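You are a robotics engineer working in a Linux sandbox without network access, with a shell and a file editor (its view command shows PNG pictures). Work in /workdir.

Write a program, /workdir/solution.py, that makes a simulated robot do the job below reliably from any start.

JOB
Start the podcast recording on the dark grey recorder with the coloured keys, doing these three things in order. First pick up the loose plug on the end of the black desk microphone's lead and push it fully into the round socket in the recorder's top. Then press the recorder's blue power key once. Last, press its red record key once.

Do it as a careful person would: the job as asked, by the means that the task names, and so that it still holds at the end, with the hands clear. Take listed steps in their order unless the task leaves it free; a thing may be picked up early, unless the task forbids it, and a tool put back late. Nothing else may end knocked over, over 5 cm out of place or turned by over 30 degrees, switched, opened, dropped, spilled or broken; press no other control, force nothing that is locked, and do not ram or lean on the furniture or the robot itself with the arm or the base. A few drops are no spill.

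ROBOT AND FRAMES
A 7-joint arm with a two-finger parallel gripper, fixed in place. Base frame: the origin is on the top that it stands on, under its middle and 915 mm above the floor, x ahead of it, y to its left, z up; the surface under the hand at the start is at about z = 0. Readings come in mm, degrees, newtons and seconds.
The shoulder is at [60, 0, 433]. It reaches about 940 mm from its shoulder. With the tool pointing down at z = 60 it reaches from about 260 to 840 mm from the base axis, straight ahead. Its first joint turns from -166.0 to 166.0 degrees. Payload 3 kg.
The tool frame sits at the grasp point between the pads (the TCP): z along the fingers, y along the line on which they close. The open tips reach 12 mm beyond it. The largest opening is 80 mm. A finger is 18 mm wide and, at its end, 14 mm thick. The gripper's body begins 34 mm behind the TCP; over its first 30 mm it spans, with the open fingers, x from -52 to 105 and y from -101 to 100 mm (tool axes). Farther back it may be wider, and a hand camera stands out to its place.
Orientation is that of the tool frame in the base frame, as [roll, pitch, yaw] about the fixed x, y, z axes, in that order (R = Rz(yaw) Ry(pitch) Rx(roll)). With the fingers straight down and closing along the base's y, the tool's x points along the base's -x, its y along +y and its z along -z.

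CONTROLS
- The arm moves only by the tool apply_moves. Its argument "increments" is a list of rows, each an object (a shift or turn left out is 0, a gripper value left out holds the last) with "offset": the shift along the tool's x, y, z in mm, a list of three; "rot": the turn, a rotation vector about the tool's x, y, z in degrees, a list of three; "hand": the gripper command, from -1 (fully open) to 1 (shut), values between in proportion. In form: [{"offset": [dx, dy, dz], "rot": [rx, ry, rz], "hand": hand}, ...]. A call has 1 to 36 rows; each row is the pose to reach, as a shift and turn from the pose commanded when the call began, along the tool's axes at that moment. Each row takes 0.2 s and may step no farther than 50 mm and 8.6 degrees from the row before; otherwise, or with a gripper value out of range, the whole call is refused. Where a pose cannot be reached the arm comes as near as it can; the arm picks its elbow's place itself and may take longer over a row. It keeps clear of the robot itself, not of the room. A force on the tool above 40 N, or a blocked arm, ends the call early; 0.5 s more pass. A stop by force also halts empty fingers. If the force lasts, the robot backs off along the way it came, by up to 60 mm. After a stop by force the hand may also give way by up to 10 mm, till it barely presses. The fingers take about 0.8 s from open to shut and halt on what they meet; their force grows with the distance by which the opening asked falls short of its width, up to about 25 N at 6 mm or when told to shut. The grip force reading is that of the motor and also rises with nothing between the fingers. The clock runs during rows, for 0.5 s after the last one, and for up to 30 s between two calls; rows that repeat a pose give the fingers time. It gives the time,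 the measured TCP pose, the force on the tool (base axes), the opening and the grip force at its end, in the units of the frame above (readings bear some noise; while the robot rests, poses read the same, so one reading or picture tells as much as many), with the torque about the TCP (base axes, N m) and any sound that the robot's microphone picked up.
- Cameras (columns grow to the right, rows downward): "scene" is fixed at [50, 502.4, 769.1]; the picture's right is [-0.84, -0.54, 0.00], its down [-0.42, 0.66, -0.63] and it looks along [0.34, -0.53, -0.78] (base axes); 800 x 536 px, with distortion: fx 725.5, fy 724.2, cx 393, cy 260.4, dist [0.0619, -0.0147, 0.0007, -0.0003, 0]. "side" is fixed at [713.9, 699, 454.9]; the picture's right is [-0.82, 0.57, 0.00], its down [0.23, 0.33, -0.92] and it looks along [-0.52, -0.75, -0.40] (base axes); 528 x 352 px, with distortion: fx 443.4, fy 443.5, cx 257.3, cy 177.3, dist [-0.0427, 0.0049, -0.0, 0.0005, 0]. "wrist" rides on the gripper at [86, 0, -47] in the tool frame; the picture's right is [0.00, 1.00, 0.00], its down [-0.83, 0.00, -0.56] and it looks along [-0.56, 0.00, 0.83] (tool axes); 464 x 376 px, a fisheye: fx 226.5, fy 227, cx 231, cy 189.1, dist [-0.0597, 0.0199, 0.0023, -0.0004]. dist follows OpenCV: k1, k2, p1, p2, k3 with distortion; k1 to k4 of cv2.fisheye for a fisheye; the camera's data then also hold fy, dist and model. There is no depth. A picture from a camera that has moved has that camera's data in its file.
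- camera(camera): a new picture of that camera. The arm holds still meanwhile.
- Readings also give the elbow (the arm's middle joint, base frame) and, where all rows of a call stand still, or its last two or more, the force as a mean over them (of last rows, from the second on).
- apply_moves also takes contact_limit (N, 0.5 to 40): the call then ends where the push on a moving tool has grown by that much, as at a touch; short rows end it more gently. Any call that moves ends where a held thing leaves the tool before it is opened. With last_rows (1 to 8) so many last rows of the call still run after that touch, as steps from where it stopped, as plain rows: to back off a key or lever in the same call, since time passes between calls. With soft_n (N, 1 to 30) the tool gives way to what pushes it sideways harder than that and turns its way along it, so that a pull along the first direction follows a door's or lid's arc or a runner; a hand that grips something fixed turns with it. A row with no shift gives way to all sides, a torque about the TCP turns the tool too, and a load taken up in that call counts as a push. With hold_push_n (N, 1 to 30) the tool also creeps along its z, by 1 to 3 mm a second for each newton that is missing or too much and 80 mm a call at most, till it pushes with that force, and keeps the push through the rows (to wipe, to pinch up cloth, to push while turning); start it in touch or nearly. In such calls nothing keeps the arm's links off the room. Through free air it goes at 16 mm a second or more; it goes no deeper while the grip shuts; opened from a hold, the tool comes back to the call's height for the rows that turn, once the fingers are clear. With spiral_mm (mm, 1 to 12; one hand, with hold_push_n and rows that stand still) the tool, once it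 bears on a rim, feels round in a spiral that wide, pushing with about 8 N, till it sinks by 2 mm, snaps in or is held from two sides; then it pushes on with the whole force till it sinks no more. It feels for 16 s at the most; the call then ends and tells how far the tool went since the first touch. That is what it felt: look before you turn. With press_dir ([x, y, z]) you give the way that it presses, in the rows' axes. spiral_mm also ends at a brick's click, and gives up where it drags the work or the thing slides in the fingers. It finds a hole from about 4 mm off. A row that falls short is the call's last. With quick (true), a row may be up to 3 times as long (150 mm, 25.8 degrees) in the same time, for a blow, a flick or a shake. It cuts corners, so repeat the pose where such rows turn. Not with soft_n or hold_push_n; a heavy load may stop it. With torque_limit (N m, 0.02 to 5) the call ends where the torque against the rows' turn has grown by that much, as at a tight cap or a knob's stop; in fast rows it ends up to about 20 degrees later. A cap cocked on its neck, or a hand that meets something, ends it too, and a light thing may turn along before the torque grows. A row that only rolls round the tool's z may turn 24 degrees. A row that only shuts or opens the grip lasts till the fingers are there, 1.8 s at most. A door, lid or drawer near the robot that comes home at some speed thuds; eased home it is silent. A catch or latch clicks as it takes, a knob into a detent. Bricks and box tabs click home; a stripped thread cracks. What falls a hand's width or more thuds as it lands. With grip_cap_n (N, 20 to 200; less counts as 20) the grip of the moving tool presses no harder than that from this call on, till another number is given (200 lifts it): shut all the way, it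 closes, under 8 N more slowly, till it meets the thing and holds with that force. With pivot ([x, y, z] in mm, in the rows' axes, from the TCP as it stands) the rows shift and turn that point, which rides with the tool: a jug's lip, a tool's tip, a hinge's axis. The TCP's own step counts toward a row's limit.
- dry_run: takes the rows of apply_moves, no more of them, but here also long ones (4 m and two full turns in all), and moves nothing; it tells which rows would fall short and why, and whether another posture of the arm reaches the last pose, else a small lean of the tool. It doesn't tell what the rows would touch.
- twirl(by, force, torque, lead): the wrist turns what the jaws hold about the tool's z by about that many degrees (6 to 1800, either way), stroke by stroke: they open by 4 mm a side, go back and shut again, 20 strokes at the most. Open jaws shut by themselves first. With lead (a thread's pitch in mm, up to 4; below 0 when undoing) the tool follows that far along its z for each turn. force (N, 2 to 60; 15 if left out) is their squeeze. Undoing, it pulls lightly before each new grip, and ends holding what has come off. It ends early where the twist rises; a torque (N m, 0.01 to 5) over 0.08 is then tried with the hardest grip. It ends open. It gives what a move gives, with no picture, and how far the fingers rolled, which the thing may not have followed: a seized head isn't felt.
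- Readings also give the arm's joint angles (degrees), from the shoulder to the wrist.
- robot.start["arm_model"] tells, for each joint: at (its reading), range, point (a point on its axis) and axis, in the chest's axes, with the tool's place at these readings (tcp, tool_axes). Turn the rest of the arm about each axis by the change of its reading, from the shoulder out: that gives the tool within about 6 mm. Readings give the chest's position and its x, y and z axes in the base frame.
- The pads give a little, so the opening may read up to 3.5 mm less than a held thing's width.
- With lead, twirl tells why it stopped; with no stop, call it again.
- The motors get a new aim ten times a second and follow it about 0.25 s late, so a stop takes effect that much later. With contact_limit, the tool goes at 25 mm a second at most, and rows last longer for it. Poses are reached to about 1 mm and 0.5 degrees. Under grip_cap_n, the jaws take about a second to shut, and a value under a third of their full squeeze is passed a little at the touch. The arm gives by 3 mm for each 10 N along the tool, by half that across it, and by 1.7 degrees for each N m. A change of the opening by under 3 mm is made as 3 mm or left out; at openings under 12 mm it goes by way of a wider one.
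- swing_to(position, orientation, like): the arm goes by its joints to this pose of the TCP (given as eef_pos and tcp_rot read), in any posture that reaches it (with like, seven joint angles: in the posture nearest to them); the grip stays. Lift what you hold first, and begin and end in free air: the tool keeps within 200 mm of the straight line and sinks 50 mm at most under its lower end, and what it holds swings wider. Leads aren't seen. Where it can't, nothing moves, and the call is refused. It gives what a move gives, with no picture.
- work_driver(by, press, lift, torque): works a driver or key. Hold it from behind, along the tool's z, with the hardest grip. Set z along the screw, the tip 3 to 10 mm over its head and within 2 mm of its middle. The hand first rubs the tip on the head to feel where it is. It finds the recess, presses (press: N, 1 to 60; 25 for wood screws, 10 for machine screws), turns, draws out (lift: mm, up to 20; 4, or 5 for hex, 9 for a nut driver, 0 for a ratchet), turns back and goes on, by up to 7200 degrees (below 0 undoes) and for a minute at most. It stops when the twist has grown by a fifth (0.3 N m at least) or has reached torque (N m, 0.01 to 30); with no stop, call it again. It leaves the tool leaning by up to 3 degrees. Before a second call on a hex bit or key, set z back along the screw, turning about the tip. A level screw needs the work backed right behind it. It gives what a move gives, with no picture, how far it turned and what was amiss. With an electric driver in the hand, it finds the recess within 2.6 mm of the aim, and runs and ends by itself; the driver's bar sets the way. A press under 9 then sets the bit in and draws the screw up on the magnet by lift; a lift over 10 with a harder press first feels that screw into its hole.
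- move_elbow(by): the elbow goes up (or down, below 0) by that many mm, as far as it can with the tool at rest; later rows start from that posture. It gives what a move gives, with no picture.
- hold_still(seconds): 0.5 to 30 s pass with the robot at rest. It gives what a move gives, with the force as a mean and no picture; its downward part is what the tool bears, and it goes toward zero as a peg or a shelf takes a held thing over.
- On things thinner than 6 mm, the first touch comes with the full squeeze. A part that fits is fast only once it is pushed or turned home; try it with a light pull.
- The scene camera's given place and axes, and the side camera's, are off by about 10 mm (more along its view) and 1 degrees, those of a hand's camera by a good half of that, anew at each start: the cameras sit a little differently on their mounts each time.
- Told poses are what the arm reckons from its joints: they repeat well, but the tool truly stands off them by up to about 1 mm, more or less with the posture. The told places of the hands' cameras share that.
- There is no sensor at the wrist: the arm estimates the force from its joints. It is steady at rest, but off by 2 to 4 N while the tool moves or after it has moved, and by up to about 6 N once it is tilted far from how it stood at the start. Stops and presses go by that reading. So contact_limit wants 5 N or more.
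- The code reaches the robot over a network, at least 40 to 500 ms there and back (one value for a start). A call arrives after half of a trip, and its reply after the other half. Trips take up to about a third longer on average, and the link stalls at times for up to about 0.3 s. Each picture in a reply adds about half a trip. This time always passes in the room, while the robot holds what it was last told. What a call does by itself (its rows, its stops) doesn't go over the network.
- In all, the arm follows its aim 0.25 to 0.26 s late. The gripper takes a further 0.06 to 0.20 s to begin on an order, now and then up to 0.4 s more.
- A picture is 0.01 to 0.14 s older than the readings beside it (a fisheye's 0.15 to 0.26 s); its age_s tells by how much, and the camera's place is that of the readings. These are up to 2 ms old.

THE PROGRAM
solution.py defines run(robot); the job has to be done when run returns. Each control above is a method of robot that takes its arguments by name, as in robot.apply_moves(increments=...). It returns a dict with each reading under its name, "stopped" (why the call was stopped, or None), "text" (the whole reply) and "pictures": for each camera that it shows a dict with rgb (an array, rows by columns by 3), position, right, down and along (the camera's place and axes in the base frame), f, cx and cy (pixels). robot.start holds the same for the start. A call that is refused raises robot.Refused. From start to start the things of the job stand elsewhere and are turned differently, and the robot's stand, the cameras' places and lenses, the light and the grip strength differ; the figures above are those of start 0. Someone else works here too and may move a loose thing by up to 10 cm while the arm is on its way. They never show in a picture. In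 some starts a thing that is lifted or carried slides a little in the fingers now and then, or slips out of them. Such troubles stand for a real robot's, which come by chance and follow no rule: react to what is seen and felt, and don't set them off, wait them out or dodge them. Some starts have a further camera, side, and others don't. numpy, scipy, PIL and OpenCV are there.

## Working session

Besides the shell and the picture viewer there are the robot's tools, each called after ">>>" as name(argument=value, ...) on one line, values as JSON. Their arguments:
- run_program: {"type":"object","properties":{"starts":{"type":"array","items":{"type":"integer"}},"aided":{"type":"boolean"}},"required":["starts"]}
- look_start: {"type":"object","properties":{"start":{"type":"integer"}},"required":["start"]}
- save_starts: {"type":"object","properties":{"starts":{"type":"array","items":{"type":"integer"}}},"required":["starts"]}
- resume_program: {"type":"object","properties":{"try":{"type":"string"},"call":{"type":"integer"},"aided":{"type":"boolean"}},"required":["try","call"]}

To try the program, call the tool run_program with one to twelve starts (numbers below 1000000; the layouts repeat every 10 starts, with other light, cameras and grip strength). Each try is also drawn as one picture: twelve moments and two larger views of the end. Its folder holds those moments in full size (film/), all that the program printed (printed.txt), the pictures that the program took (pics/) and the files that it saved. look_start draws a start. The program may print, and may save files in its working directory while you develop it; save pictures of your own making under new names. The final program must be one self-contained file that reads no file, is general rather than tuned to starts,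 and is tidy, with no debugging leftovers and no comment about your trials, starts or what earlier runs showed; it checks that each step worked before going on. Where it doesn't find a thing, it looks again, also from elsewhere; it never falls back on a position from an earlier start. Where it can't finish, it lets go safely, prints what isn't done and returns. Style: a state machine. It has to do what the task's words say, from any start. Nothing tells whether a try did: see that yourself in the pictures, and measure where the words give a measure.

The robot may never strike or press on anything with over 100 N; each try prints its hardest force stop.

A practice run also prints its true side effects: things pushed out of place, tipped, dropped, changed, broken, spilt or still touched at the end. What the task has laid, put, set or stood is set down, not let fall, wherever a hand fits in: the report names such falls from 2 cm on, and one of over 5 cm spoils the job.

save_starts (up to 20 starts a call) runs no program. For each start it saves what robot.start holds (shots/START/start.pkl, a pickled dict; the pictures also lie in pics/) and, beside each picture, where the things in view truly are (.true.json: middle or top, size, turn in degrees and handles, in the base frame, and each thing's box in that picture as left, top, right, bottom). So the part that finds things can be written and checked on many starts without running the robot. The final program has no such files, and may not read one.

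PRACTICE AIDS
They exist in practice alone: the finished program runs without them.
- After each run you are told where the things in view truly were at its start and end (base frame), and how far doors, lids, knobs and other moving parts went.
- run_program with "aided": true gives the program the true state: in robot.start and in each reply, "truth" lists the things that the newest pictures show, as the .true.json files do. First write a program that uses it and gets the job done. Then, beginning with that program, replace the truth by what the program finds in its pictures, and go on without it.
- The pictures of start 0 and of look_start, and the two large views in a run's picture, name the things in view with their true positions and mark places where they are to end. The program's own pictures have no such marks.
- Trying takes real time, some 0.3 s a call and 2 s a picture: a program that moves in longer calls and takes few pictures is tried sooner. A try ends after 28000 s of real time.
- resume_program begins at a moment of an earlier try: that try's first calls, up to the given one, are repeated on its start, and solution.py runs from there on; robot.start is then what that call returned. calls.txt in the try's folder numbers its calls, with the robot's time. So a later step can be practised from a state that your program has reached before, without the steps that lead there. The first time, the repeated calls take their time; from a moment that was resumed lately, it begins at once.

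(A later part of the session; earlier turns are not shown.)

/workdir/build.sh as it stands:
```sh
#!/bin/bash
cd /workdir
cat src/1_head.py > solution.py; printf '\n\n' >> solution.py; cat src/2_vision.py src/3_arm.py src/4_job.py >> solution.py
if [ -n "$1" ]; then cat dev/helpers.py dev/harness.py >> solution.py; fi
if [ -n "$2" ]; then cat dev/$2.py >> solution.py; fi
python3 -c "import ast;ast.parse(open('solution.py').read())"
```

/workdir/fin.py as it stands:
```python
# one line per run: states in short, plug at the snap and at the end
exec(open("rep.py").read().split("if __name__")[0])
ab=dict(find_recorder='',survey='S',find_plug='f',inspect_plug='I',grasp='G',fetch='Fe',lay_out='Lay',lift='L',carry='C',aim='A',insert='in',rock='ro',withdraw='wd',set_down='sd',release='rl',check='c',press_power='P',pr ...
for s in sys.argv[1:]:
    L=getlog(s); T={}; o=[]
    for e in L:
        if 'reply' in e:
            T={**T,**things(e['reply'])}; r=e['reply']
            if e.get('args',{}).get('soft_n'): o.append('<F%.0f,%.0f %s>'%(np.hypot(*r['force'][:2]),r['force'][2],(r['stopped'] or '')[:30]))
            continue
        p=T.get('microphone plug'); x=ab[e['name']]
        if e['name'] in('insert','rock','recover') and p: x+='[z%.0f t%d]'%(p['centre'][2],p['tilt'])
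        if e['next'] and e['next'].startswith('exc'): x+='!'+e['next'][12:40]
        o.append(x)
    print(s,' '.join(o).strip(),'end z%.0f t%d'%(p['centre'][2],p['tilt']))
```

>>> run_program(starts=[190,191,192,193,194,195,196,197,198,199], aided=true)

```text
start 190: the program ran to its end; ended at 164 s after 81 calls; force stops 0; side effects: none; picture: runs/036_start190/film.png
truly, at the start (base frame, mm): microphone plug middle [283.0, 266.0, 25.0], turned 177.0 degrees; podcast recorder middle [467.0, 142.0, 30.0], turned -135.0 degrees; recorder power key middle [387.0, 87.0, 44.0], slid to -0.0 (shut 0.0, open 2.0); record key middle [414.0, 173.0, 44.0], slid to -0.0 (shut 0.0, open 2.0); foam windscreen middle [279.0, -3.0, 212.0], turned -135.0 degrees; lid middle [566.0, -170.0, 210.0], turned -135.0 degrees; desk microphone middle [279.0, -3.0, 108.0], turned -135.0 degrees; bench disinfectant jar lid middle [467.0, -254.0, 256.0], turned -135.0 degrees; play key middle [357.0, 117.0, 44.0], slid to -0.0 (shut 0.0, open 2.0); water bottle middle [566.0, -170.0, 107.0], turned -135.0 degrees; bench disinfectant jar middle [467.0, -254.0, 118.0], turned -135.0 degrees; stop key middle [385.0, 145.0, 44.0], slid to -0.0 (shut 0.0, open 2.0); erase key middle [443.0, 144.0, 44.0], slid to -0.0 (shut 0.0, open 2.0); desk microphone cord middle [313.0, 100.0, 23.0]; glass middle [329.0, -201.0, 46.0], turned -135.0 degrees; radio fader middle [455.0, 217.0, 51.0], slid to 0.0 (shut 0.0, open 70.0)
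truly, at the end (base frame, mm): microphone plug middle [569.0, 166.0, 70.0], turned -138.0 degrees; podcast recorder middle [467.0, 142.0, 30.0], turned -135.0 degrees; recorder power key middle [387.0, 87.0, 44.0], slid to -0.0 (shut 0.0, open 2.0); record key middle [414.0, 173.0, 44.0], slid to -0.0 (shut 0.0, open 2.0); radio fader middle [455.0, 217.0, 51.0], slid to 0.0 (shut 0.0, open 70.0); erase key middle [443.0, 144.0, 44.0], slid to -0.0 (shut 0.0, open 2.0); stop key middle [385.0, 145.0, 44.0], slid to -0.0 (shut 0.0, open 2.0); desk microphone cord middle [439.0, 66.0, 60.0]; play key middle [357.0, 117.0, 44.0], slid to -0.0 (shut 0.0, open 2.0); desk fader middle [486.0, 249.0, 51.0], slid to 0.0 (shut 0.0, open 70.0); foam windscreen middle [279.0, -3.0, 212.0], turned -135.0 degrees; desk microphone middle [279.0, -3.0, 108.0], turned -135.0 degrees; lid middle [566.0, -170.0, 210.0], turned -135.0 degrees; podcast recorder cord middle [643.0, -31.0, 20.0]; water bottle middle [566.0, -170.0, 107.0], turned -135.0 degrees; tool cabinet top drawer middle [273.0, 144.0, -150.0], slid to 0.0 (shut 0.0, open 430.0)
truly, parts that move: recorder power key slides from 0 (shut) to 2 (open) mm: -0 at the start, -0 to -0 on the way, -0 at the end; record key slides from 0 (shut) to 2 (open) mm: -0 at the start, -0 to -0 on the way, -0 at the end; play key slides from 0 (shut) to 2 (open) mm: -0 at the start, -0 to -0 on the way, -0 at the end; stop key slides from 0 (shut) to 2 (open) mm: -0 at the start, -0 to -0 on the way, -0 at the end; erase key slides from 0 (shut) to 2 (open) mm: -0 at the start, -0 to -0 on the way, -0 at the end; radio fader slides from 0 (shut) to 70 (open) mm: 0 at the start, 0 to 0 on the way, 0 at the end; desk fader slides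 from 0 (shut) to 70 (open) mm: 0 at the start, 0 to 0 on the way, 0 at the end; tool cabinet top drawer slides from 0 (shut) to 430 (open) mm: 0 at the start, 0 to 0 on the way, 0 at the end
forced misses 1
The microphone is plugged in, and the power key and the record key have each been pressed once.

start 191: the program ran to its end; ended at 155 s after 81 calls; force stops 0; side effects: none; picture: runs/036_start191/film.png
truly, at the start (base frame, mm): microphone plug middle [254.0, 250.0, 26.0], turned -165.0 degrees; podcast recorder middle [502.0, 106.0, 30.0], turned -135.0 degrees; recorder power key middle [422.0, 52.0, 44.0], slid to -0.0 (shut 0.0, open 2.0); record key middle [449.0, 138.0, 44.0], slid to -0.0 (shut 0.0, open 2.0); foam windscreen middle [315.0, -39.0, 212.0], turned -135.0 degrees; bench disinfectant jar lid middle [502.0, -290.0, 256.0], turned -135.0 degrees; shop pomade tin lid middle [516.0, -247.0, 500.0], turned -135.0 degrees; lid middle [601.0, -205.0, 210.0], turned -135.0 degrees; desk microphone middle [315.0, -39.0, 108.0], turned -135.0 degrees; bench disinfectant jar middle [502.0, -290.0, 118.0], turned -135.0 degrees; green spray bottle trigger middle [143.0, -250.0, 190.0], turned to -0.0 degrees (shut 0.0, open 20.0); glass middle [364.0, -237.0, 46.0], turned -135.0 degrees; water bottle middle [601.0, -205.0, 107.0], turned -135.0 degrees; styling gel jar pump middle [399.0, -391.0, 162.0], slid to -0.0 (shut 0.0, open 14.0); play key middle [392.0, 81.0, 44.0], slid to -0.0 (shut 0.0, open 2.0); firm hold hairspray middle [424.0, -353.0, 574.0], turned -135.0 degrees
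truly, at the end (base frame, mm): microphone plug middle [605.0, 131.0, 70.0], turned -153.0 degrees; podcast recorder middle [502.0, 106.0, 30.0], turned -135.0 degrees; recorder power key middle [422.0, 52.0, 44.0], slid to -0.0 (shut 0.0, open 2.0); record key middle [449.0, 138.0, 44.0], slid to -0.0 (shut 0.0, open 2.0); radio fader middle [490.0, 182.0, 51.0], slid to 0.0 (shut 0.0, open 70.0); erase key middle [479.0, 108.0, 44.0], slid to -0.0 (shut 0.0, open 2.0); stop key middle [421.0, 110.0, 44.0], slid to -0.0 (shut 0.0, open 2.0); play key middle [392.0, 81.0, 44.0], slid to -0.0 (shut 0.0, open 2.0); desk fader middle [522.0, 214.0, 51.0], slid to 0.0 (shut 0.0, open 70.0); desk microphone cord middle [485.0, 18.0, 63.0]; foam windscreen middle [315.0, -39.0, 212.0], turned -135.0 degrees; desk microphone middle [315.0, -39.0, 108.0], turned -135.0 degrees; lid middle [601.0, -205.0, 210.0], turned -135.0 degrees; podcast recorder cord middle [679.0, -66.0, 20.0]; water bottle middle [601.0, -205.0, 107.0], turned -135.0 degrees; podcast recorder plug middle [769.0, -133.0, 130.0], turned -135.0 degrees
truly, parts that move: recorder power key slides from 0 (shut) to 2 (open) mm: -0 at the start, -0 to -0 on the way, -0 at the end; record key slides from 0 (shut) to 2 (open) mm: -0 at the start, -0 to -0 on the way, -0 at the end; green spray bottle trigger turns from 0 (shut) to 20 (open) degrees: -0 at the start, -0 to -0 on the way, -0 at the end; styling gel jar pump slides from 0 (shut) to 14 (open) mm: -0 at the start, -0 to -0 on the way, -0 at the end; play key slides from 0 (shut) to 2 (open) mm: -0 at the start, -0 to -0 on the way, -0 at the end; radio fader slides from 0 (shut) to 70 (open) mm: 0 at the start, 0 to 0 on the way, 0 at the end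; stop key slides from 0 (shut) to 2 (open) mm: -0 at the start, -0 to -0 on the way, -0 at the end; desk fader slides from 0 (shut) to 70 (open) mm: 0 at the start, 0 to 0 on the way, 0 at the end
forced misses 1
The microphone is plugged in, and the power key and the record key have each been pressed once.

start 192: the program ran to its end; ended at 171 s after 83 calls; force stops 0; side effects: none; picture: runs/036_start192/film.png
truly, at the start (base frame, mm): microphone plug middle [252.0, 213.0, 25.0], turned 45.0 degrees; podcast recorder middle [467.0, 142.0, 30.0], turned -135.0 degrees; recorder power key middle [387.0, 87.0, 44.0], slid to -0.0 (shut 0.0, open 2.0); record key middle [414.0, 173.0, 44.0], slid to -0.0 (shut 0.0, open 2.0); radio fader middle [455.0, 217.0, 51.0], slid to 0.0 (shut 0.0, open 70.0); desk fader middle [486.0, 249.0, 51.0], slid to 0.0 (shut 0.0, open 70.0); foam windscreen middle [279.0, -3.0, 212.0], turned -135.0 degrees; erase key middle [443.0, 144.0, 44.0], slid to -0.0 (shut 0.0, open 2.0); stop key middle [385.0, 145.0, 44.0], slid to -0.0 (shut 0.0, open 2.0); play key middle [357.0, 117.0, 44.0], slid to -0.0 (shut 0.0, open 2.0); desk microphone cord middle [350.0, 87.0, 45.0]; desk microphone middle [279.0, -3.0, 108.0], turned -135.0 degrees; lid middle [566.0, -170.0, 210.0], turned -135.0 degrees; disinfectant refill bottle middle [601.0, -106.0, 576.0], turned -135.0 degrees
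truly, at the end (base frame, mm): microphone plug middle [569.0, 166.0, 70.0], turned -71.0 degrees; podcast recorder middle [467.0, 142.0, 30.0], turned -135.0 degrees; recorder power key middle [387.0, 87.0, 44.0], slid to -0.0 (shut 0.0, open 2.0); record key middle [414.0, 173.0, 44.0], slid to -0.0 (shut 0.0, open 2.0); radio fader middle [455.0, 217.0, 51.0], slid to 0.0 (shut 0.0, open 70.0); erase key middle [443.0, 144.0, 44.0], slid to -0.0 (shut 0.0, open 2.0); stop key middle [385.0, 145.0, 44.0], slid to -0.0 (shut 0.0, open 2.0); play key middle [357.0, 117.0, 44.0], slid to -0.0 (shut 0.0, open 2.0); desk fader middle [486.0, 249.0, 51.0], slid to 0.0 (shut 0.0, open 70.0); foam windscreen middle [279.0, -3.0, 212.0], turned -135.0 degrees; desk microphone cord middle [486.0, 24.0, 39.0]; desk microphone middle [279.0, -3.0, 108.0], turned -135.0 degrees; lid middle [566.0, -170.0, 210.0], turned -135.0 degrees; podcast recorder cord middle [643.0, -31.0, 20.0]; water bottle middle [566.0, -170.0, 107.0], turned -135.0 degrees; tool cabinet top drawer middle [273.0, 144.0, -150.0], slid to 0.0 (shut 0.0, open 430.0)
truly, parts that move: recorder power key slides from 0 (shut) to 2 (open) mm: -0 at the start, -0 to -0 on the way, -0 at the end; record key slides from 0 (shut) to 2 (open) mm: -0 at the start, -0 to -0 on the way, -0 at the end; radio fader slides from 0 (shut) to 70 (open) mm: 0 at the start, 0 to 0 on the way, 0 at the end; desk fader slides from 0 (shut) to 70 (open) mm: 0 at the start, 0 to 0 on the way, 0 at the end; erase key slides from 0 (shut) to 2 (open) mm: -0 at the start, -0 to -0 on the way, -0 at the end; stop key slides from 0 (shut) to 2 (open) mm: -0 at the start, -0 to -0 on the way, -0 at the end; play key slides from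 0 (shut) to 2 (open) mm: -0 at the start, -0 to -0 on the way, -0 at the end; tool cabinet top drawer slides from 0 (shut) to 430 (open) mm: 0 at the start, 0 to 0 on the way, 0 at the end
forced misses 2
The microphone is plugged in, and the power key and the record key have each been pressed once.

start 193: the program ran to its end; ended at 155 s after 85 calls; force stops 0; side effects: none; picture: runs/036_start193/film.png
truly, at the start (base frame, mm): microphone plug middle [56.0, 642.0, 27.0], turned 174.0 degrees; podcast recorder middle [280.0, 530.0, 30.0], turned -90.0 degrees; recorder power key middle [262.0, 435.0, 44.0], slid to -0.0 (shut 0.0, open 2.0); record key middle [220.0, 515.0, 44.0], slid to -0.0 (shut 0.0, open 2.0); foam windscreen middle [250.0, 295.0, 212.0], turned -90.0 degrees; desk microphone cord middle [207.0, 476.0, 46.0]; play key middle [220.0, 435.0, 44.0], slid to -0.0 (shut 0.0, open 2.0); stop key middle [220.0, 475.0, 44.0], slid to -0.0 (shut 0.0, open 2.0); desk microphone middle [250.0, 295.0, 108.0], turned -90.0 degrees; radio fader middle [218.0, 575.0, 51.0], slid to 0.0 (shut 0.0, open 70.0)
truly, at the end (base frame, mm): microphone plug middle [335.0, 620.0, 70.0], turned 168.0 degrees; podcast recorder middle [280.0, 530.0, 30.0], turned -90.0 degrees; recorder power key middle [262.0, 435.0, 44.0], slid to -0.0 (shut 0.0, open 2.0); record key middle [220.0, 515.0, 44.0], slid to -0.0 (shut 0.0, open 2.0); radio fader middle [218.0, 575.0, 51.0], slid to 0.0 (shut 0.0, open 70.0); erase key middle [262.0, 515.0, 44.0], slid to -0.0 (shut 0.0, open 2.0); stop key middle [220.0, 475.0, 44.0], slid to -0.0 (shut 0.0, open 2.0); play key middle [220.0, 435.0, 44.0], slid to -0.0 (shut 0.0, open 2.0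); desk fader middle [218.0, 620.0, 51.0], slid to 0.0 (shut 0.0, open 70.0); foam windscreen middle [250.0, 295.0, 212.0], turned -90.0 degrees; desk microphone cord middle [385.0, 459.0, 75.0]; desk microphone middle [250.0, 295.0, 108.0], turned -90.0 degrees; lid middle [570.0, 380.0, 210.0], turned -90.0 degrees; podcast recorder cord middle [527.0, 533.0, 20.0]; water bottle middle [570.0, 380.0, 107.0], turned -90.0 degrees; tool cabinet top drawer middle [141.0, 395.0, -150.0], slid to 0.0 (shut 0.0, open 430.0)
truly, parts that move: recorder power key slides from 0 (shut) to 2 (open) mm: -0 at the start, -0 to -0 on the way, -0 at the end; record key slides from 0 (shut) to 2 (open) mm: -0 at the start, -0 to -0 on the way, -0 at the end; play key slides from 0 (shut) to 2 (open) mm: -0 at the start, -0 to -0 on the way, -0 at the end; stop key slides from 0 (shut) to 2 (open) mm: -0 at the start, -0 to -0 on the way, -0 at the end; radio fader slides from 0 (shut) to 70 (open) mm: 0 at the start, 0 to 0 on the way, 0 at the end; erase key slides from 0 (shut) to 2 (open) mm: -0 at the start, -0 to -0 on the way, -0 at the end; desk fader slides from 0 (shut) to 70 (open) mm: 0 at the start, 0 to 0 on the way, 0 at the end; tool cabinet top drawer slides from 0 (shut) to 430 (open) mm: 0 at the start, 0 to 0 on the way, 0 at the end
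forced misses 2
The microphone is plugged in, and the power key and the record key have each been pressed once.

start 194: the program ran to its end; ended at 154 s after 83 calls; force stops 0; side effects: none; picture: runs/036_start194/film.png
truly, at the start (base frame, mm): microphone plug middle [288.0, 227.0, 25.0], turned 51.0 degrees; podcast recorder middle [502.0, 106.0, 30.0], turned -135.0 degrees; recorder power key middle [422.0, 52.0, 44.0], slid to -0.0 (shut 0.0, open 2.0); record key middle [449.0, 138.0, 44.0], slid to -0.0 (shut 0.0, open 2.0); desk fader middle [522.0, 214.0, 51.0], slid to 0.0 (shut 0.0, open 70.0); radio fader middle [490.0, 182.0, 51.0], slid to 0.0 (shut 0.0, open 70.0)
truly, at the end (base frame, mm): microphone plug middle [604.0, 131.0, 70.0], turned -53.0 degrees; podcast recorder middle [502.0, 106.0, 30.0], turned -135.0 degrees; recorder power key middle [422.0, 52.0, 44.0], slid to -0.0 (shut 0.0, open 2.0); record key middle [449.0, 138.0, 44.0], slid to -0.0 (shut 0.0, open 2.0); radio fader middle [490.0, 182.0, 51.0], slid to 0.0 (shut 0.0, open 70.0); erase key middle [479.0, 108.0, 44.0], slid to -0.0 (shut 0.0, open 2.0); stop key middle [421.0, 110.0, 44.0], slid to -0.0 (shut 0.0, open 2.0); play key middle [392.0, 81.0, 44.0], slid to -0.0 (shut 0.0, open 2.0); desk fader middle [522.0, 214.0, 51.0], slid to 0.0 (shut 0.0, open 70.0); desk microphone cord middle [492.0, 29.0, 52.0]; foam windscreen middle [315.0, -39.0, 212.0], turned -135.0 degrees; desk microphone middle [315.0, -39.0, 108.0], turned -135.0 degrees; lid middle [601.0, -205.0, 210.0], turned -135.0 degrees; podcast recorder cord middle [679.0, -66.0, 20.0]; water bottle middle [601.0, -205.0, 107.0], turned -135.0 degrees; tool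 cabinet top drawer middle [308.0, 109.0, -150.0], slid to 0.0 (shut 0.0, open 430.0)
truly, parts that move: recorder power key slides from 0 (shut) to 2 (open) mm: -0 at the start, -0 to -0 on the way, -0 at the end; record key slides from 0 (shut) to 2 (open) mm: -0 at the start, -0 to -0 on the way, -0 at the end; desk fader slides from 0 (shut) to 70 (open) mm: 0 at the start, 0 to 0 on the way, 0 at the end; radio fader slides from 0 (shut) to 70 (open) mm: 0 at the start, 0 to 0 on the way, 0 at the end; stop key slides from 0 (shut) to 2 (open) mm: -0 at the start, -0 to -0 on the way, -0 at the end; erase key slides from 0 (shut) to 2 (open) mm: -0 at the start, -0 to -0 on the way, -0 at the end; play key slides from 0 (shut) to 2 (open) mm: -0 at the start, -0 to -0 on the way, -0 at the end; tool cabinet top drawer slides from 0 (shut) to 430 (open) mm: 0 at the start, 0 to 0 on the way, 0 at the end
forced misses 1
The microphone is plugged in, and the power key and the record key have each been pressed once.

start 195: the program ran to its end; ended at 147 s after 81 calls; force stops 0; side effects: none; picture: runs/036_start195/film.png
truly, at the start (base frame, mm): microphone plug middle [297.0, 409.0, 25.0], turned 39.0 degrees; podcast recorder middle [643.0, 248.0, 30.0], turned -135.0 degrees; recorder power key middle [564.0, 193.0, 44.0], slid to -0.0 (shut 0.0, open 2.0); record key middle [590.0, 279.0, 44.0], slid to -0.0 (shut 0.0, open 2.0); foam windscreen middle [456.0, 103.0, 212.0], turned -135.0 degrees; desk microphone cord middle [418.0, 234.0, 34.0]; desk microphone middle [456.0, 103.0, 108.0], turned -135.0 degrees; play key middle [534.0, 223.0, 44.0], slid to -0.0 (shut 0.0, open 2.0)
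truly, at the end (base frame, mm): microphone plug middle [746.0, 272.0, 70.0], turned -26.0 degrees; podcast recorder middle [643.0, 248.0, 30.0], turned -135.0 degrees; recorder power key middle [564.0, 193.0, 44.0], slid to -0.0 (shut 0.0, open 2.0); record key middle [590.0, 279.0, 44.0], slid to -0.0 (shut 0.0, open 2.0); radio fader middle [631.0, 323.0, 51.0], slid to 0.0 (shut 0.0, open 70.0); erase key middle [620.0, 250.0, 44.0], slid to -0.0 (shut 0.0, open 2.0); stop key middle [562.0, 251.0, 44.0], slid to -0.0 (shut 0.0, open 2.0); desk microphone cord middle [590.0, 187.0, 60.0]; play key middle [534.0, 223.0, 44.0], slid to -0.0 (shut 0.0, open 2.0); desk fader middle [663.0, 355.0, 51.0], slid to 0.0 (shut 0.0, open 70.0); foam windscreen middle [456.0, 103.0, 212.0], turned -135.0 degrees; desk microphone middle [456.0, 103.0, 108.0], turned -135.0 degrees; lid middle [742.0, -63.0, 210.0], turned -135.0 degrees; podcast recorder cord middle [820.0, 75.0, 20.0]; water bottle middle [742.0, -63.0, 107.0], turned -135.0 degrees; tool cabinet top drawer middle [450.0, 251.0, -150.0], slid to 0.0 (shut 0.0, open 430.0)
truly, parts that move: recorder power key slides from 0 (shut) to 2 (open) mm: -0 at the start, -0 to -0 on the way, -0 at the end; record key slides from 0 (shut) to 2 (open) mm: -0 at the start, -0 to -0 on the way, -0 at the end; play key slides from 0 (shut) to 2 (open) mm: -0 at the start, -0 to -0 on the way, -0 at the end; radio fader slides from 0 (shut) to 70 (open) mm: 0 at the start, 0 to 0 on the way, 0 at the end; desk fader slides from 0 (shut) to 70 (open) mm: 0 at the start, 0 to 0 on the way, 0 at the end; stop key slides from 0 (shut) to 2 (open) mm: -0 at the start, -0 to -0 on the way, -0 at the end; erase key slides from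 0 (shut) to 2 (open) mm: -0 at the start, -0 to -0 on the way, -0 at the end; tool cabinet top drawer slides from 0 (shut) to 430 (open) mm: 0 at the start, 0 to 0 on the way, 0 at the end
forced misses 1
The microphone is plugged in, and the power key and the record key have each been pressed once.

start 196: the program ran to its end; ended at 168 s after 84 calls; force stops 0; side effects: none; picture: runs/036_start196/film.png
truly, at the start (base frame, mm): microphone plug middle [336.0, 211.0, 25.0], turned 69.0 degrees; podcast recorder middle [431.0, 35.0, 30.0], turned -135.0 degrees; recorder power key middle [351.0, -19.0, 44.0], slid to -0.0 (shut 0.0, open 2.0); record key middle [378.0, 67.0, 44.0], slid to -0.0 (shut 0.0, open 2.0); desk fader middle [451.0, 143.0, 51.0], slid to 0.0 (shut 0.0, open 70.0); radio fader middle [419.0, 111.0, 51.0], slid to 0.0 (shut 0.0, open 70.0); erase key middle [408.0, 38.0, 44.0], slid to -0.0 (shut 0.0, open 2.0); stop key middle [350.0, 39.0, 44.0], slid to -0.0 (shut 0.0, open 2.0); desk microphone cord middle [341.0, 17.0, 52.0]; play key middle [322.0, 11.0, 44.0], slid to -0.0 (shut 0.0, open 2.0); foam windscreen middle [244.0, -110.0, 212.0], turned -135.0 degrees; desk microphone middle [244.0, -110.0, 108.0], turned -135.0 degrees; mirror light switch middle [789.0, -110.0, 285.0], turned to 8.0 degrees (shut -8.0, open 8.0); podcast recorder cord middle [608.0, -137.0, 20.0]; lid middle [530.0, -276.0, 210.0], turned -135.0 degrees; podcast recorder plug middle [699.0, -204.0, 130.0], turned -135.0 degrees
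truly, at the end (base frame, mm): microphone plug middle [534.0, 61.0, 70.0], turned 17.0 degrees; podcast recorder middle [431.0, 36.0, 30.0], turned -135.0 degrees; recorder power key middle [351.0, -19.0, 44.0], slid to -0.0 (shut 0.0, open 2.0); record key middle [378.0, 67.0, 44.0], slid to -0.0 (shut 0.0, open 2.0); radio fader middle [419.0, 111.0, 51.0], slid to 0.0 (shut 0.0, open 70.0); erase key middle [408.0, 38.0, 44.0], slid to -0.0 (shut 0.0, open 2.0); stop key middle [350.0, 39.0, 44.0], slid to -0.0 (shut 0.0, open 2.0); play key middle [322.0, 11.0, 44.0], slid to -0.0 (shut 0.0, open 2.0); desk fader middle [451.0, 143.0, 51.0], slid to 0.0 (shut 0.0, open 70.0); desk microphone cord middle [443.0, -66.0, 69.0]; foam windscreen middle [244.0, -110.0, 212.0], turned -135.0 degrees; desk microphone middle [244.0, -110.0, 108.0], turned -135.0 degrees; lid middle [530.0, -276.0, 210.0], turned -135.0 degrees; podcast recorder cord middle [608.0, -137.0, 20.0]; water bottle middle [530.0, -276.0, 107.0], turned -135.0 degrees; tool cabinet top drawer middle [237.0, 38.0, -150.0], slid to 0.0 (shut 0.0, open 430.0)
truly, parts that move: recorder power key slides from 0 (shut) to 2 (open) mm: -0 at the start, -0 to -0 on the way, -0 at the end; record key slides from 0 (shut) to 2 (open) mm: -0 at the start, -0 to -0 on the way, -0 at the end; desk fader slides from 0 (shut) to 70 (open) mm: 0 at the start, 0 to 0 on the way, 0 at the end; radio fader slides from 0 (shut) to 70 (open) mm: 0 at the start, 0 to 0 on the way, 0 at the end; erase key slides from 0 (shut) to 2 (open) mm: -0 at the start, -0 to -0 on the way, -0 at the end; stop key slides from 0 (shut) to 2 (open) mm: -0 at the start, -0 to -0 on the way, -0 at the end; play key slides from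 0 (shut) to 2 (open) mm: -0 at the start, -0 to -0 on the way, -0 at the end; mirror light switch turns from -8 (shut) to 8 (open) degrees: 8 at the start, 8 to 8 on the way, 8 at the end
forced misses 2
The microphone is plugged in, and the power key and the record key have each been pressed once.

start 197: the program ran to its end; ended at 155 s after 84 calls; force stops 0; side effects: none; picture: runs/036_start197/film.png
truly, at the start (base frame, mm): microphone plug middle [240.0, 165.0, 25.0], turned -167.0 degrees; podcast recorder middle [431.0, 35.0, 30.0], turned -135.0 degrees; recorder power key middle [351.0, -19.0, 44.0], slid to -0.0 (shut 0.0, open 2.0); record key middle [378.0, 67.0, 44.0], slid to -0.0 (shut 0.0, open 2.0); desk fader middle [451.0, 143.0, 51.0], slid to 0.0 (shut 0.0, open 70.0); radio fader middle [419.0, 111.0, 51.0], slid to 0.0 (shut 0.0, open 70.0); erase key middle [408.0, 37.0, 44.0], slid to -0.0 (shut 0.0, open 2.0); stop key middle [350.0, 39.0, 44.0], slid to -0.0 (shut 0.0, open 2.0); play key middle [322.0, 11.0, 44.0], slid to -0.0 (shut 0.0, open 2.0); desk microphone cord middle [277.0, -6.0, 23.0]; foam windscreen middle [244.0, -110.0, 212.0], turned -135.0 degrees
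truly, at the end (base frame, mm): microphone plug middle [535.0, 61.0, 71.0], turned -134.0 degrees; podcast recorder middle [431.0, 35.0, 30.0], turned -135.0 degrees; recorder power key middle [351.0, -19.0, 44.0], slid to -0.0 (shut 0.0, open 2.0); record key middle [378.0, 67.0, 44.0], slid to -0.0 (shut 0.0, open 2.0); radio fader middle [419.0, 111.0, 51.0], slid to 0.0 (shut 0.0, open 70.0); erase key middle [408.0, 37.0, 44.0], slid to -0.0 (shut 0.0, open 2.0); stop key middle [350.0, 39.0, 44.0], slid to -0.0 (shut 0.0, open 2.0); desk microphone cord middle [405.0, -37.0, 60.0]; play key middle [322.0, 11.0, 44.0], slid to -0.0 (shut 0.0, open 2.0); desk fader middle [451.0, 143.0, 51.0], slid to 0.0 (shut 0.0, open 70.0); foam windscreen middle [244.0, -110.0, 212.0], turned -135.0 degrees; desk microphone middle [244.0, -110.0, 108.0], turned -135.0 degrees; lid middle [530.0, -276.0, 210.0], turned -135.0 degrees; podcast recorder cord middle [608.0, -137.0, 20.0]; water bottle middle [530.0, -276.0, 107.0], turned -135.0 degrees; tool cabinet top drawer middle [237.0, 38.0, -150.0], slid to 0.0 (shut 0.0, open 430.0)
truly, parts that move: recorder power key slides from 0 (shut) to 2 (open) mm: -0 at the start, -0 to 0.2 on the way, -0 at the end; record key slides from 0 (shut) to 2 (open) mm: -0 at the start, -0 to -0 on the way, -0 at the end; desk fader slides from 0 (shut) to 70 (open) mm: 0 at the start, 0 to 0 on the way, 0 at the end; radio fader slides from 0 (shut) to 70 (open) mm: 0 at the start, 0 to 0 on the way, 0 at the end; erase key slides from 0 (shut) to 2 (open) mm: -0 at the start, -0 to -0 on the way, -0 at the end; stop key slides from 0 (shut) to 2 (open) mm: -0 at the start, -0 to -0 on the way, -0 at the end; play key slides from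 0 (shut) to 2 (open) mm: -0 at the start, -0 to -0 on the way, -0 at the end; tool cabinet top drawer slides from 0 (shut) to 430 (open) mm: 0 at the start, 0 to 0 on the way, 0 at the end
forced misses 2
The microphone is plugged in, and the power key and the record key have each been pressed once.

start 198: the program ran to its end; ended at 180 s after 84 calls; force stops 0; side effects: none; picture: runs/036_start198/film.png
truly, at the start (base frame, mm): microphone plug middle [64.0, 460.0, 25.0], turned -1.0 degrees; podcast recorder middle [230.0, 330.0, 30.0], turned -90.0 degrees; recorder power key middle [212.0, 235.0, 44.0], slid to -0.0 (shut 0.0, open 2.0); record key middle [170.0, 315.0, 44.0], slid to -0.0 (shut 0.0, open 2.0); foam windscreen middle [200.0, 95.0, 212.0], turned -90.0 degrees; bench disinfectant jar lid middle [510.0, 50.0, 256.0], turned -90.0 degrees; lid middle [520.0, 180.0, 210.0], turned -90.0 degrees; disinfectant refill bottle middle [500.0, 250.0, 576.0], turned -90.0 degrees; desk microphone middle [200.0, 95.0, 108.0], turned -90.0 degrees; bench disinfectant jar middle [510.0, 50.0, 118.0], turned -90.0 degrees; green spray bottle trigger middle [228.0, -176.0, 190.0], turned to -0.0 degrees (shut 0.0, open 20.0); styling gel jar pump middle [509.0, -95.0, 162.0], slid to -0.0 (shut 0.0, open 14.0); water bottle middle [520.0, 180.0, 107.0], turned -90.0 degrees; glass middle [375.0, -10.0, 46.0], turned -90.0 degrees; neck brush middle [300.0, -125.0, 65.0], turned -90.0 degrees; play key middle [170.0, 235.0, 44.0], slid to -0.0 (shut 0.0, open 2.0)
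truly, at the end (base frame, mm): microphone plug middle [285.0, 420.0, 70.0], turned -8.0 degrees; podcast recorder middle [230.0, 330.0, 30.0], turned -90.0 degrees; recorder power key middle [212.0, 235.0, 44.0], slid to -0.0 (shut 0.0, open 2.0); record key middle [170.0, 315.0, 44.0], slid to -0.0 (shut 0.0, open 2.0); radio fader middle [168.0, 375.0, 51.0], slid to 0.0 (shut 0.0, open 70.0); erase key middle [212.0, 315.0, 44.0], slid to -0.0 (shut 0.0, open 2.0); stop key middle [170.0, 275.0, 44.0], slid to -0.0 (shut 0.0, open 2.0); play key middle [170.0, 235.0, 44.0], slid to -0.0 (shut 0.0, open 2.0); desk fader middle [168.0, 420.0, 51.0], slid to 0.0 (shut 0.0, open 70.0); foam windscreen middle [200.0, 95.0, 212.0], turned -90.0 degrees; desk microphone cord middle [333.0, 267.0, 39.0]; desk microphone middle [200.0, 95.0, 108.0], turned -90.0 degrees; lid middle [520.0, 180.0, 210.0], turned -90.0 degrees; podcast recorder cord middle [477.0, 333.0, 20.0]; water bottle middle [520.0, 180.0, 107.0], turned -90.0 degrees; podcast recorder plug middle [588.0, 350.0, 130.0], turned -90.0 degrees
truly, parts that move: recorder power key slides from 0 (shut) to 2 (open) mm: -0 at the start, -0 to -0 on the way, -0 at the end; record key slides from 0 (shut) to 2 (open) mm: -0 at the start, -0 to -0 on the way, -0 at the end; green spray bottle trigger turns from 0 (shut) to 20 (open) degrees: -0 at the start, -0 to -0 on the way, -0 at the end; styling gel jar pump slides from 0 (shut) to 14 (open) mm: -0 at the start, -0 to -0 on the way, -0 at the end; play key slides from 0 (shut) to 2 (open) mm: -0 at the start, -0 to -0 on the way, -0 at the end; radio fader slides from 0 (shut) to 70 (open) mm: 0 at the start, 0 to 0 on the way, 0 at the end; desk fader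 slides from 0 (shut) to 70 (open) mm: 0 at the start, 0 to 0 on the way, 0 at the end; stop key slides from 0 (shut) to 2 (open) mm: -0 at the start, -0 to -0 on the way, -0 at the end
forced misses 2
The microphone is plugged in, and the power key and the record key have each been pressed once.

start 199: the program ran to its end; ended at 135 s after 75 calls; force stops 0; side effects: none; picture: runs/036_start199/film.png
truly, at the start (base frame, mm): microphone plug middle [476.0, 99.0, 68.0], turned -166.0 degrees; podcast recorder middle [431.0, 35.0, 30.0], turned -135.0 degrees; recorder power key middle [351.0, -19.0, 44.0], slid to -0.0 (shut 0.0, open 2.0); record key middle [378.0, 67.0, 44.0], slid to -0.0 (shut 0.0, open 2.0); foam windscreen middle [244.0, -110.0, 212.0], turned -135.0 degrees; bench disinfectant jar lid middle [431.0, -361.0, 256.0], turned -135.0 degrees; lid middle [530.0, -276.0, 210.0], turned -135.0 degrees; desk microphone middle [244.0, -110.0, 108.0], turned -135.0 degrees; desk microphone cord middle [406.0, -64.0, 55.0]; bench disinfectant jar middle [431.0, -361.0, 118.0], turned -135.0 degrees; water bottle middle [530.0, -276.0, 107.0], turned -135.0 degrees; play key middle [322.0, 11.0, 44.0], slid to -0.0 (shut 0.0, open 2.0); disinfectant refill bottle middle [566.0, -212.0, 576.0], turned -135.0 degrees; glass middle [294.0, -308.0, 46.0], turned -135.0 degrees; stop key middle [350.0, 39.0, 44.0], slid to -0.0 (shut 0.0, open 2.0); erase key middle [408.0, 38.0, 44.0], slid to -0.0 (shut 0.0, open 2.0)
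truly, at the end (base frame, mm): microphone plug middle [534.0, 60.0, 70.0], turned -128.0 degrees; podcast recorder middle [431.0, 35.0, 30.0], turned -135.0 degrees; recorder power key middle [351.0, -19.0, 44.0], slid to -0.0 (shut 0.0, open 2.0); record key middle [378.0, 67.0, 44.0], slid to -0.0 (shut 0.0, open 2.0); radio fader middle [419.0, 111.0, 51.0], slid to 0.0 (shut 0.0, open 70.0); erase key middle [408.0, 38.0, 44.0], slid to -0.0 (shut 0.0, open 2.0); stop key middle [350.0, 39.0, 44.0], slid to -0.0 (shut 0.0, open 2.0); play key middle [322.0, 11.0, 44.0], slid to -0.0 (shut 0.0, open 2.0); desk fader middle [451.0, 143.0, 51.0], slid to 0.0 (shut 0.0, open 70.0); foam windscreen middle [244.0, -110.0, 212.0], turned -135.0 degrees; desk microphone cord middle [440.0, -92.0, 44.0]; desk microphone middle [244.0, -110.0, 108.0], turned -135.0 degrees; lid middle [530.0, -276.0, 210.0], turned -135.0 degrees; podcast recorder cord middle [608.0, -137.0, 20.0]; water bottle middle [530.0, -276.0, 107.0], turned -135.0 degrees; podcast recorder plug middle [699.0, -204.0, 130.0], turned -135.0 degrees
truly, parts that move: recorder power key slides from 0 (shut) to 2 (open) mm: -0 at the start, -0 to -0 on the way, -0 at the end; record key slides from 0 (shut) to 2 (open) mm: -0 at the start, -0 to -0 on the way, -0 at the end; play key slides from 0 (shut) to 2 (open) mm: -0 at the start, -0 to -0 on the way, -0 at the end; stop key slides from 0 (shut) to 2 (open) mm: -0 at the start, -0 to -0 on the way, -0 at the end; erase key slides from 0 (shut) to 2 (open) mm: -0 at the start, -0 to -0 on the way, -0 at the end; radio fader slides from 0 (shut) to 70 (open) mm: 0 at the start, 0 to 0 on the way, 0 at the end; desk fader slides from 0 (shut)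 to 70 (open) mm: 0 at the start, 0 to 0 on the way, 0 at the end
forced misses 1
The microphone is plugged in, and the power key and the record key have each been pressed once.
```

```bash
cd /workdir && python3 fin.py 190 191 192 193 194 195 196 197 198 199; ./build.sh; awk 'length>120' solution.py; md5sum solution.py; python3 -m pyflakes solution.py 2>&1 | head; cp -r src src_v10; cp solution.py solution_v10.py
```

```text
190 S f I G L C A in[z70 t1] <F1,22 > rl c P c R c . end z70 t1
191 S f I G L C A in[z70 t0] <F1,20 > rl c P c R c . end z70 t0
192 S f I G L C A in[z70 t2] <F3,22 > rl c P c R c . end z70 t2
193 S f I G L C A in[z70 t1] <F0,22 > rl c P c R c . end z70 t1
194 S f I G L C A in[z70 t2] <F3,23 > rl c P c R c . end z70 t1
195 S f I G L C A in[z70 t0] <F1,22 > rl c P c R c . end z70 t1
196 S f I G L C A in[z70 t0] <F2,21 > rl c P c R c . end z70 t1
197 S f I G L C A in[z74 t7] ro[z71 t4] <F1,21 > rl c P c R c . end z71 t4
198 S f I G L C A in[z76 t9] ro[z70 t2] <F1,20 > rl c P c R c . end z70 t2
199 S f I G L C A in[z70 t1] <F2,22 > rl c P c R c . end z70 t0
908da182d5951b942bbb82255781b720  solution.py
python3.13: No module named pyflakes
```

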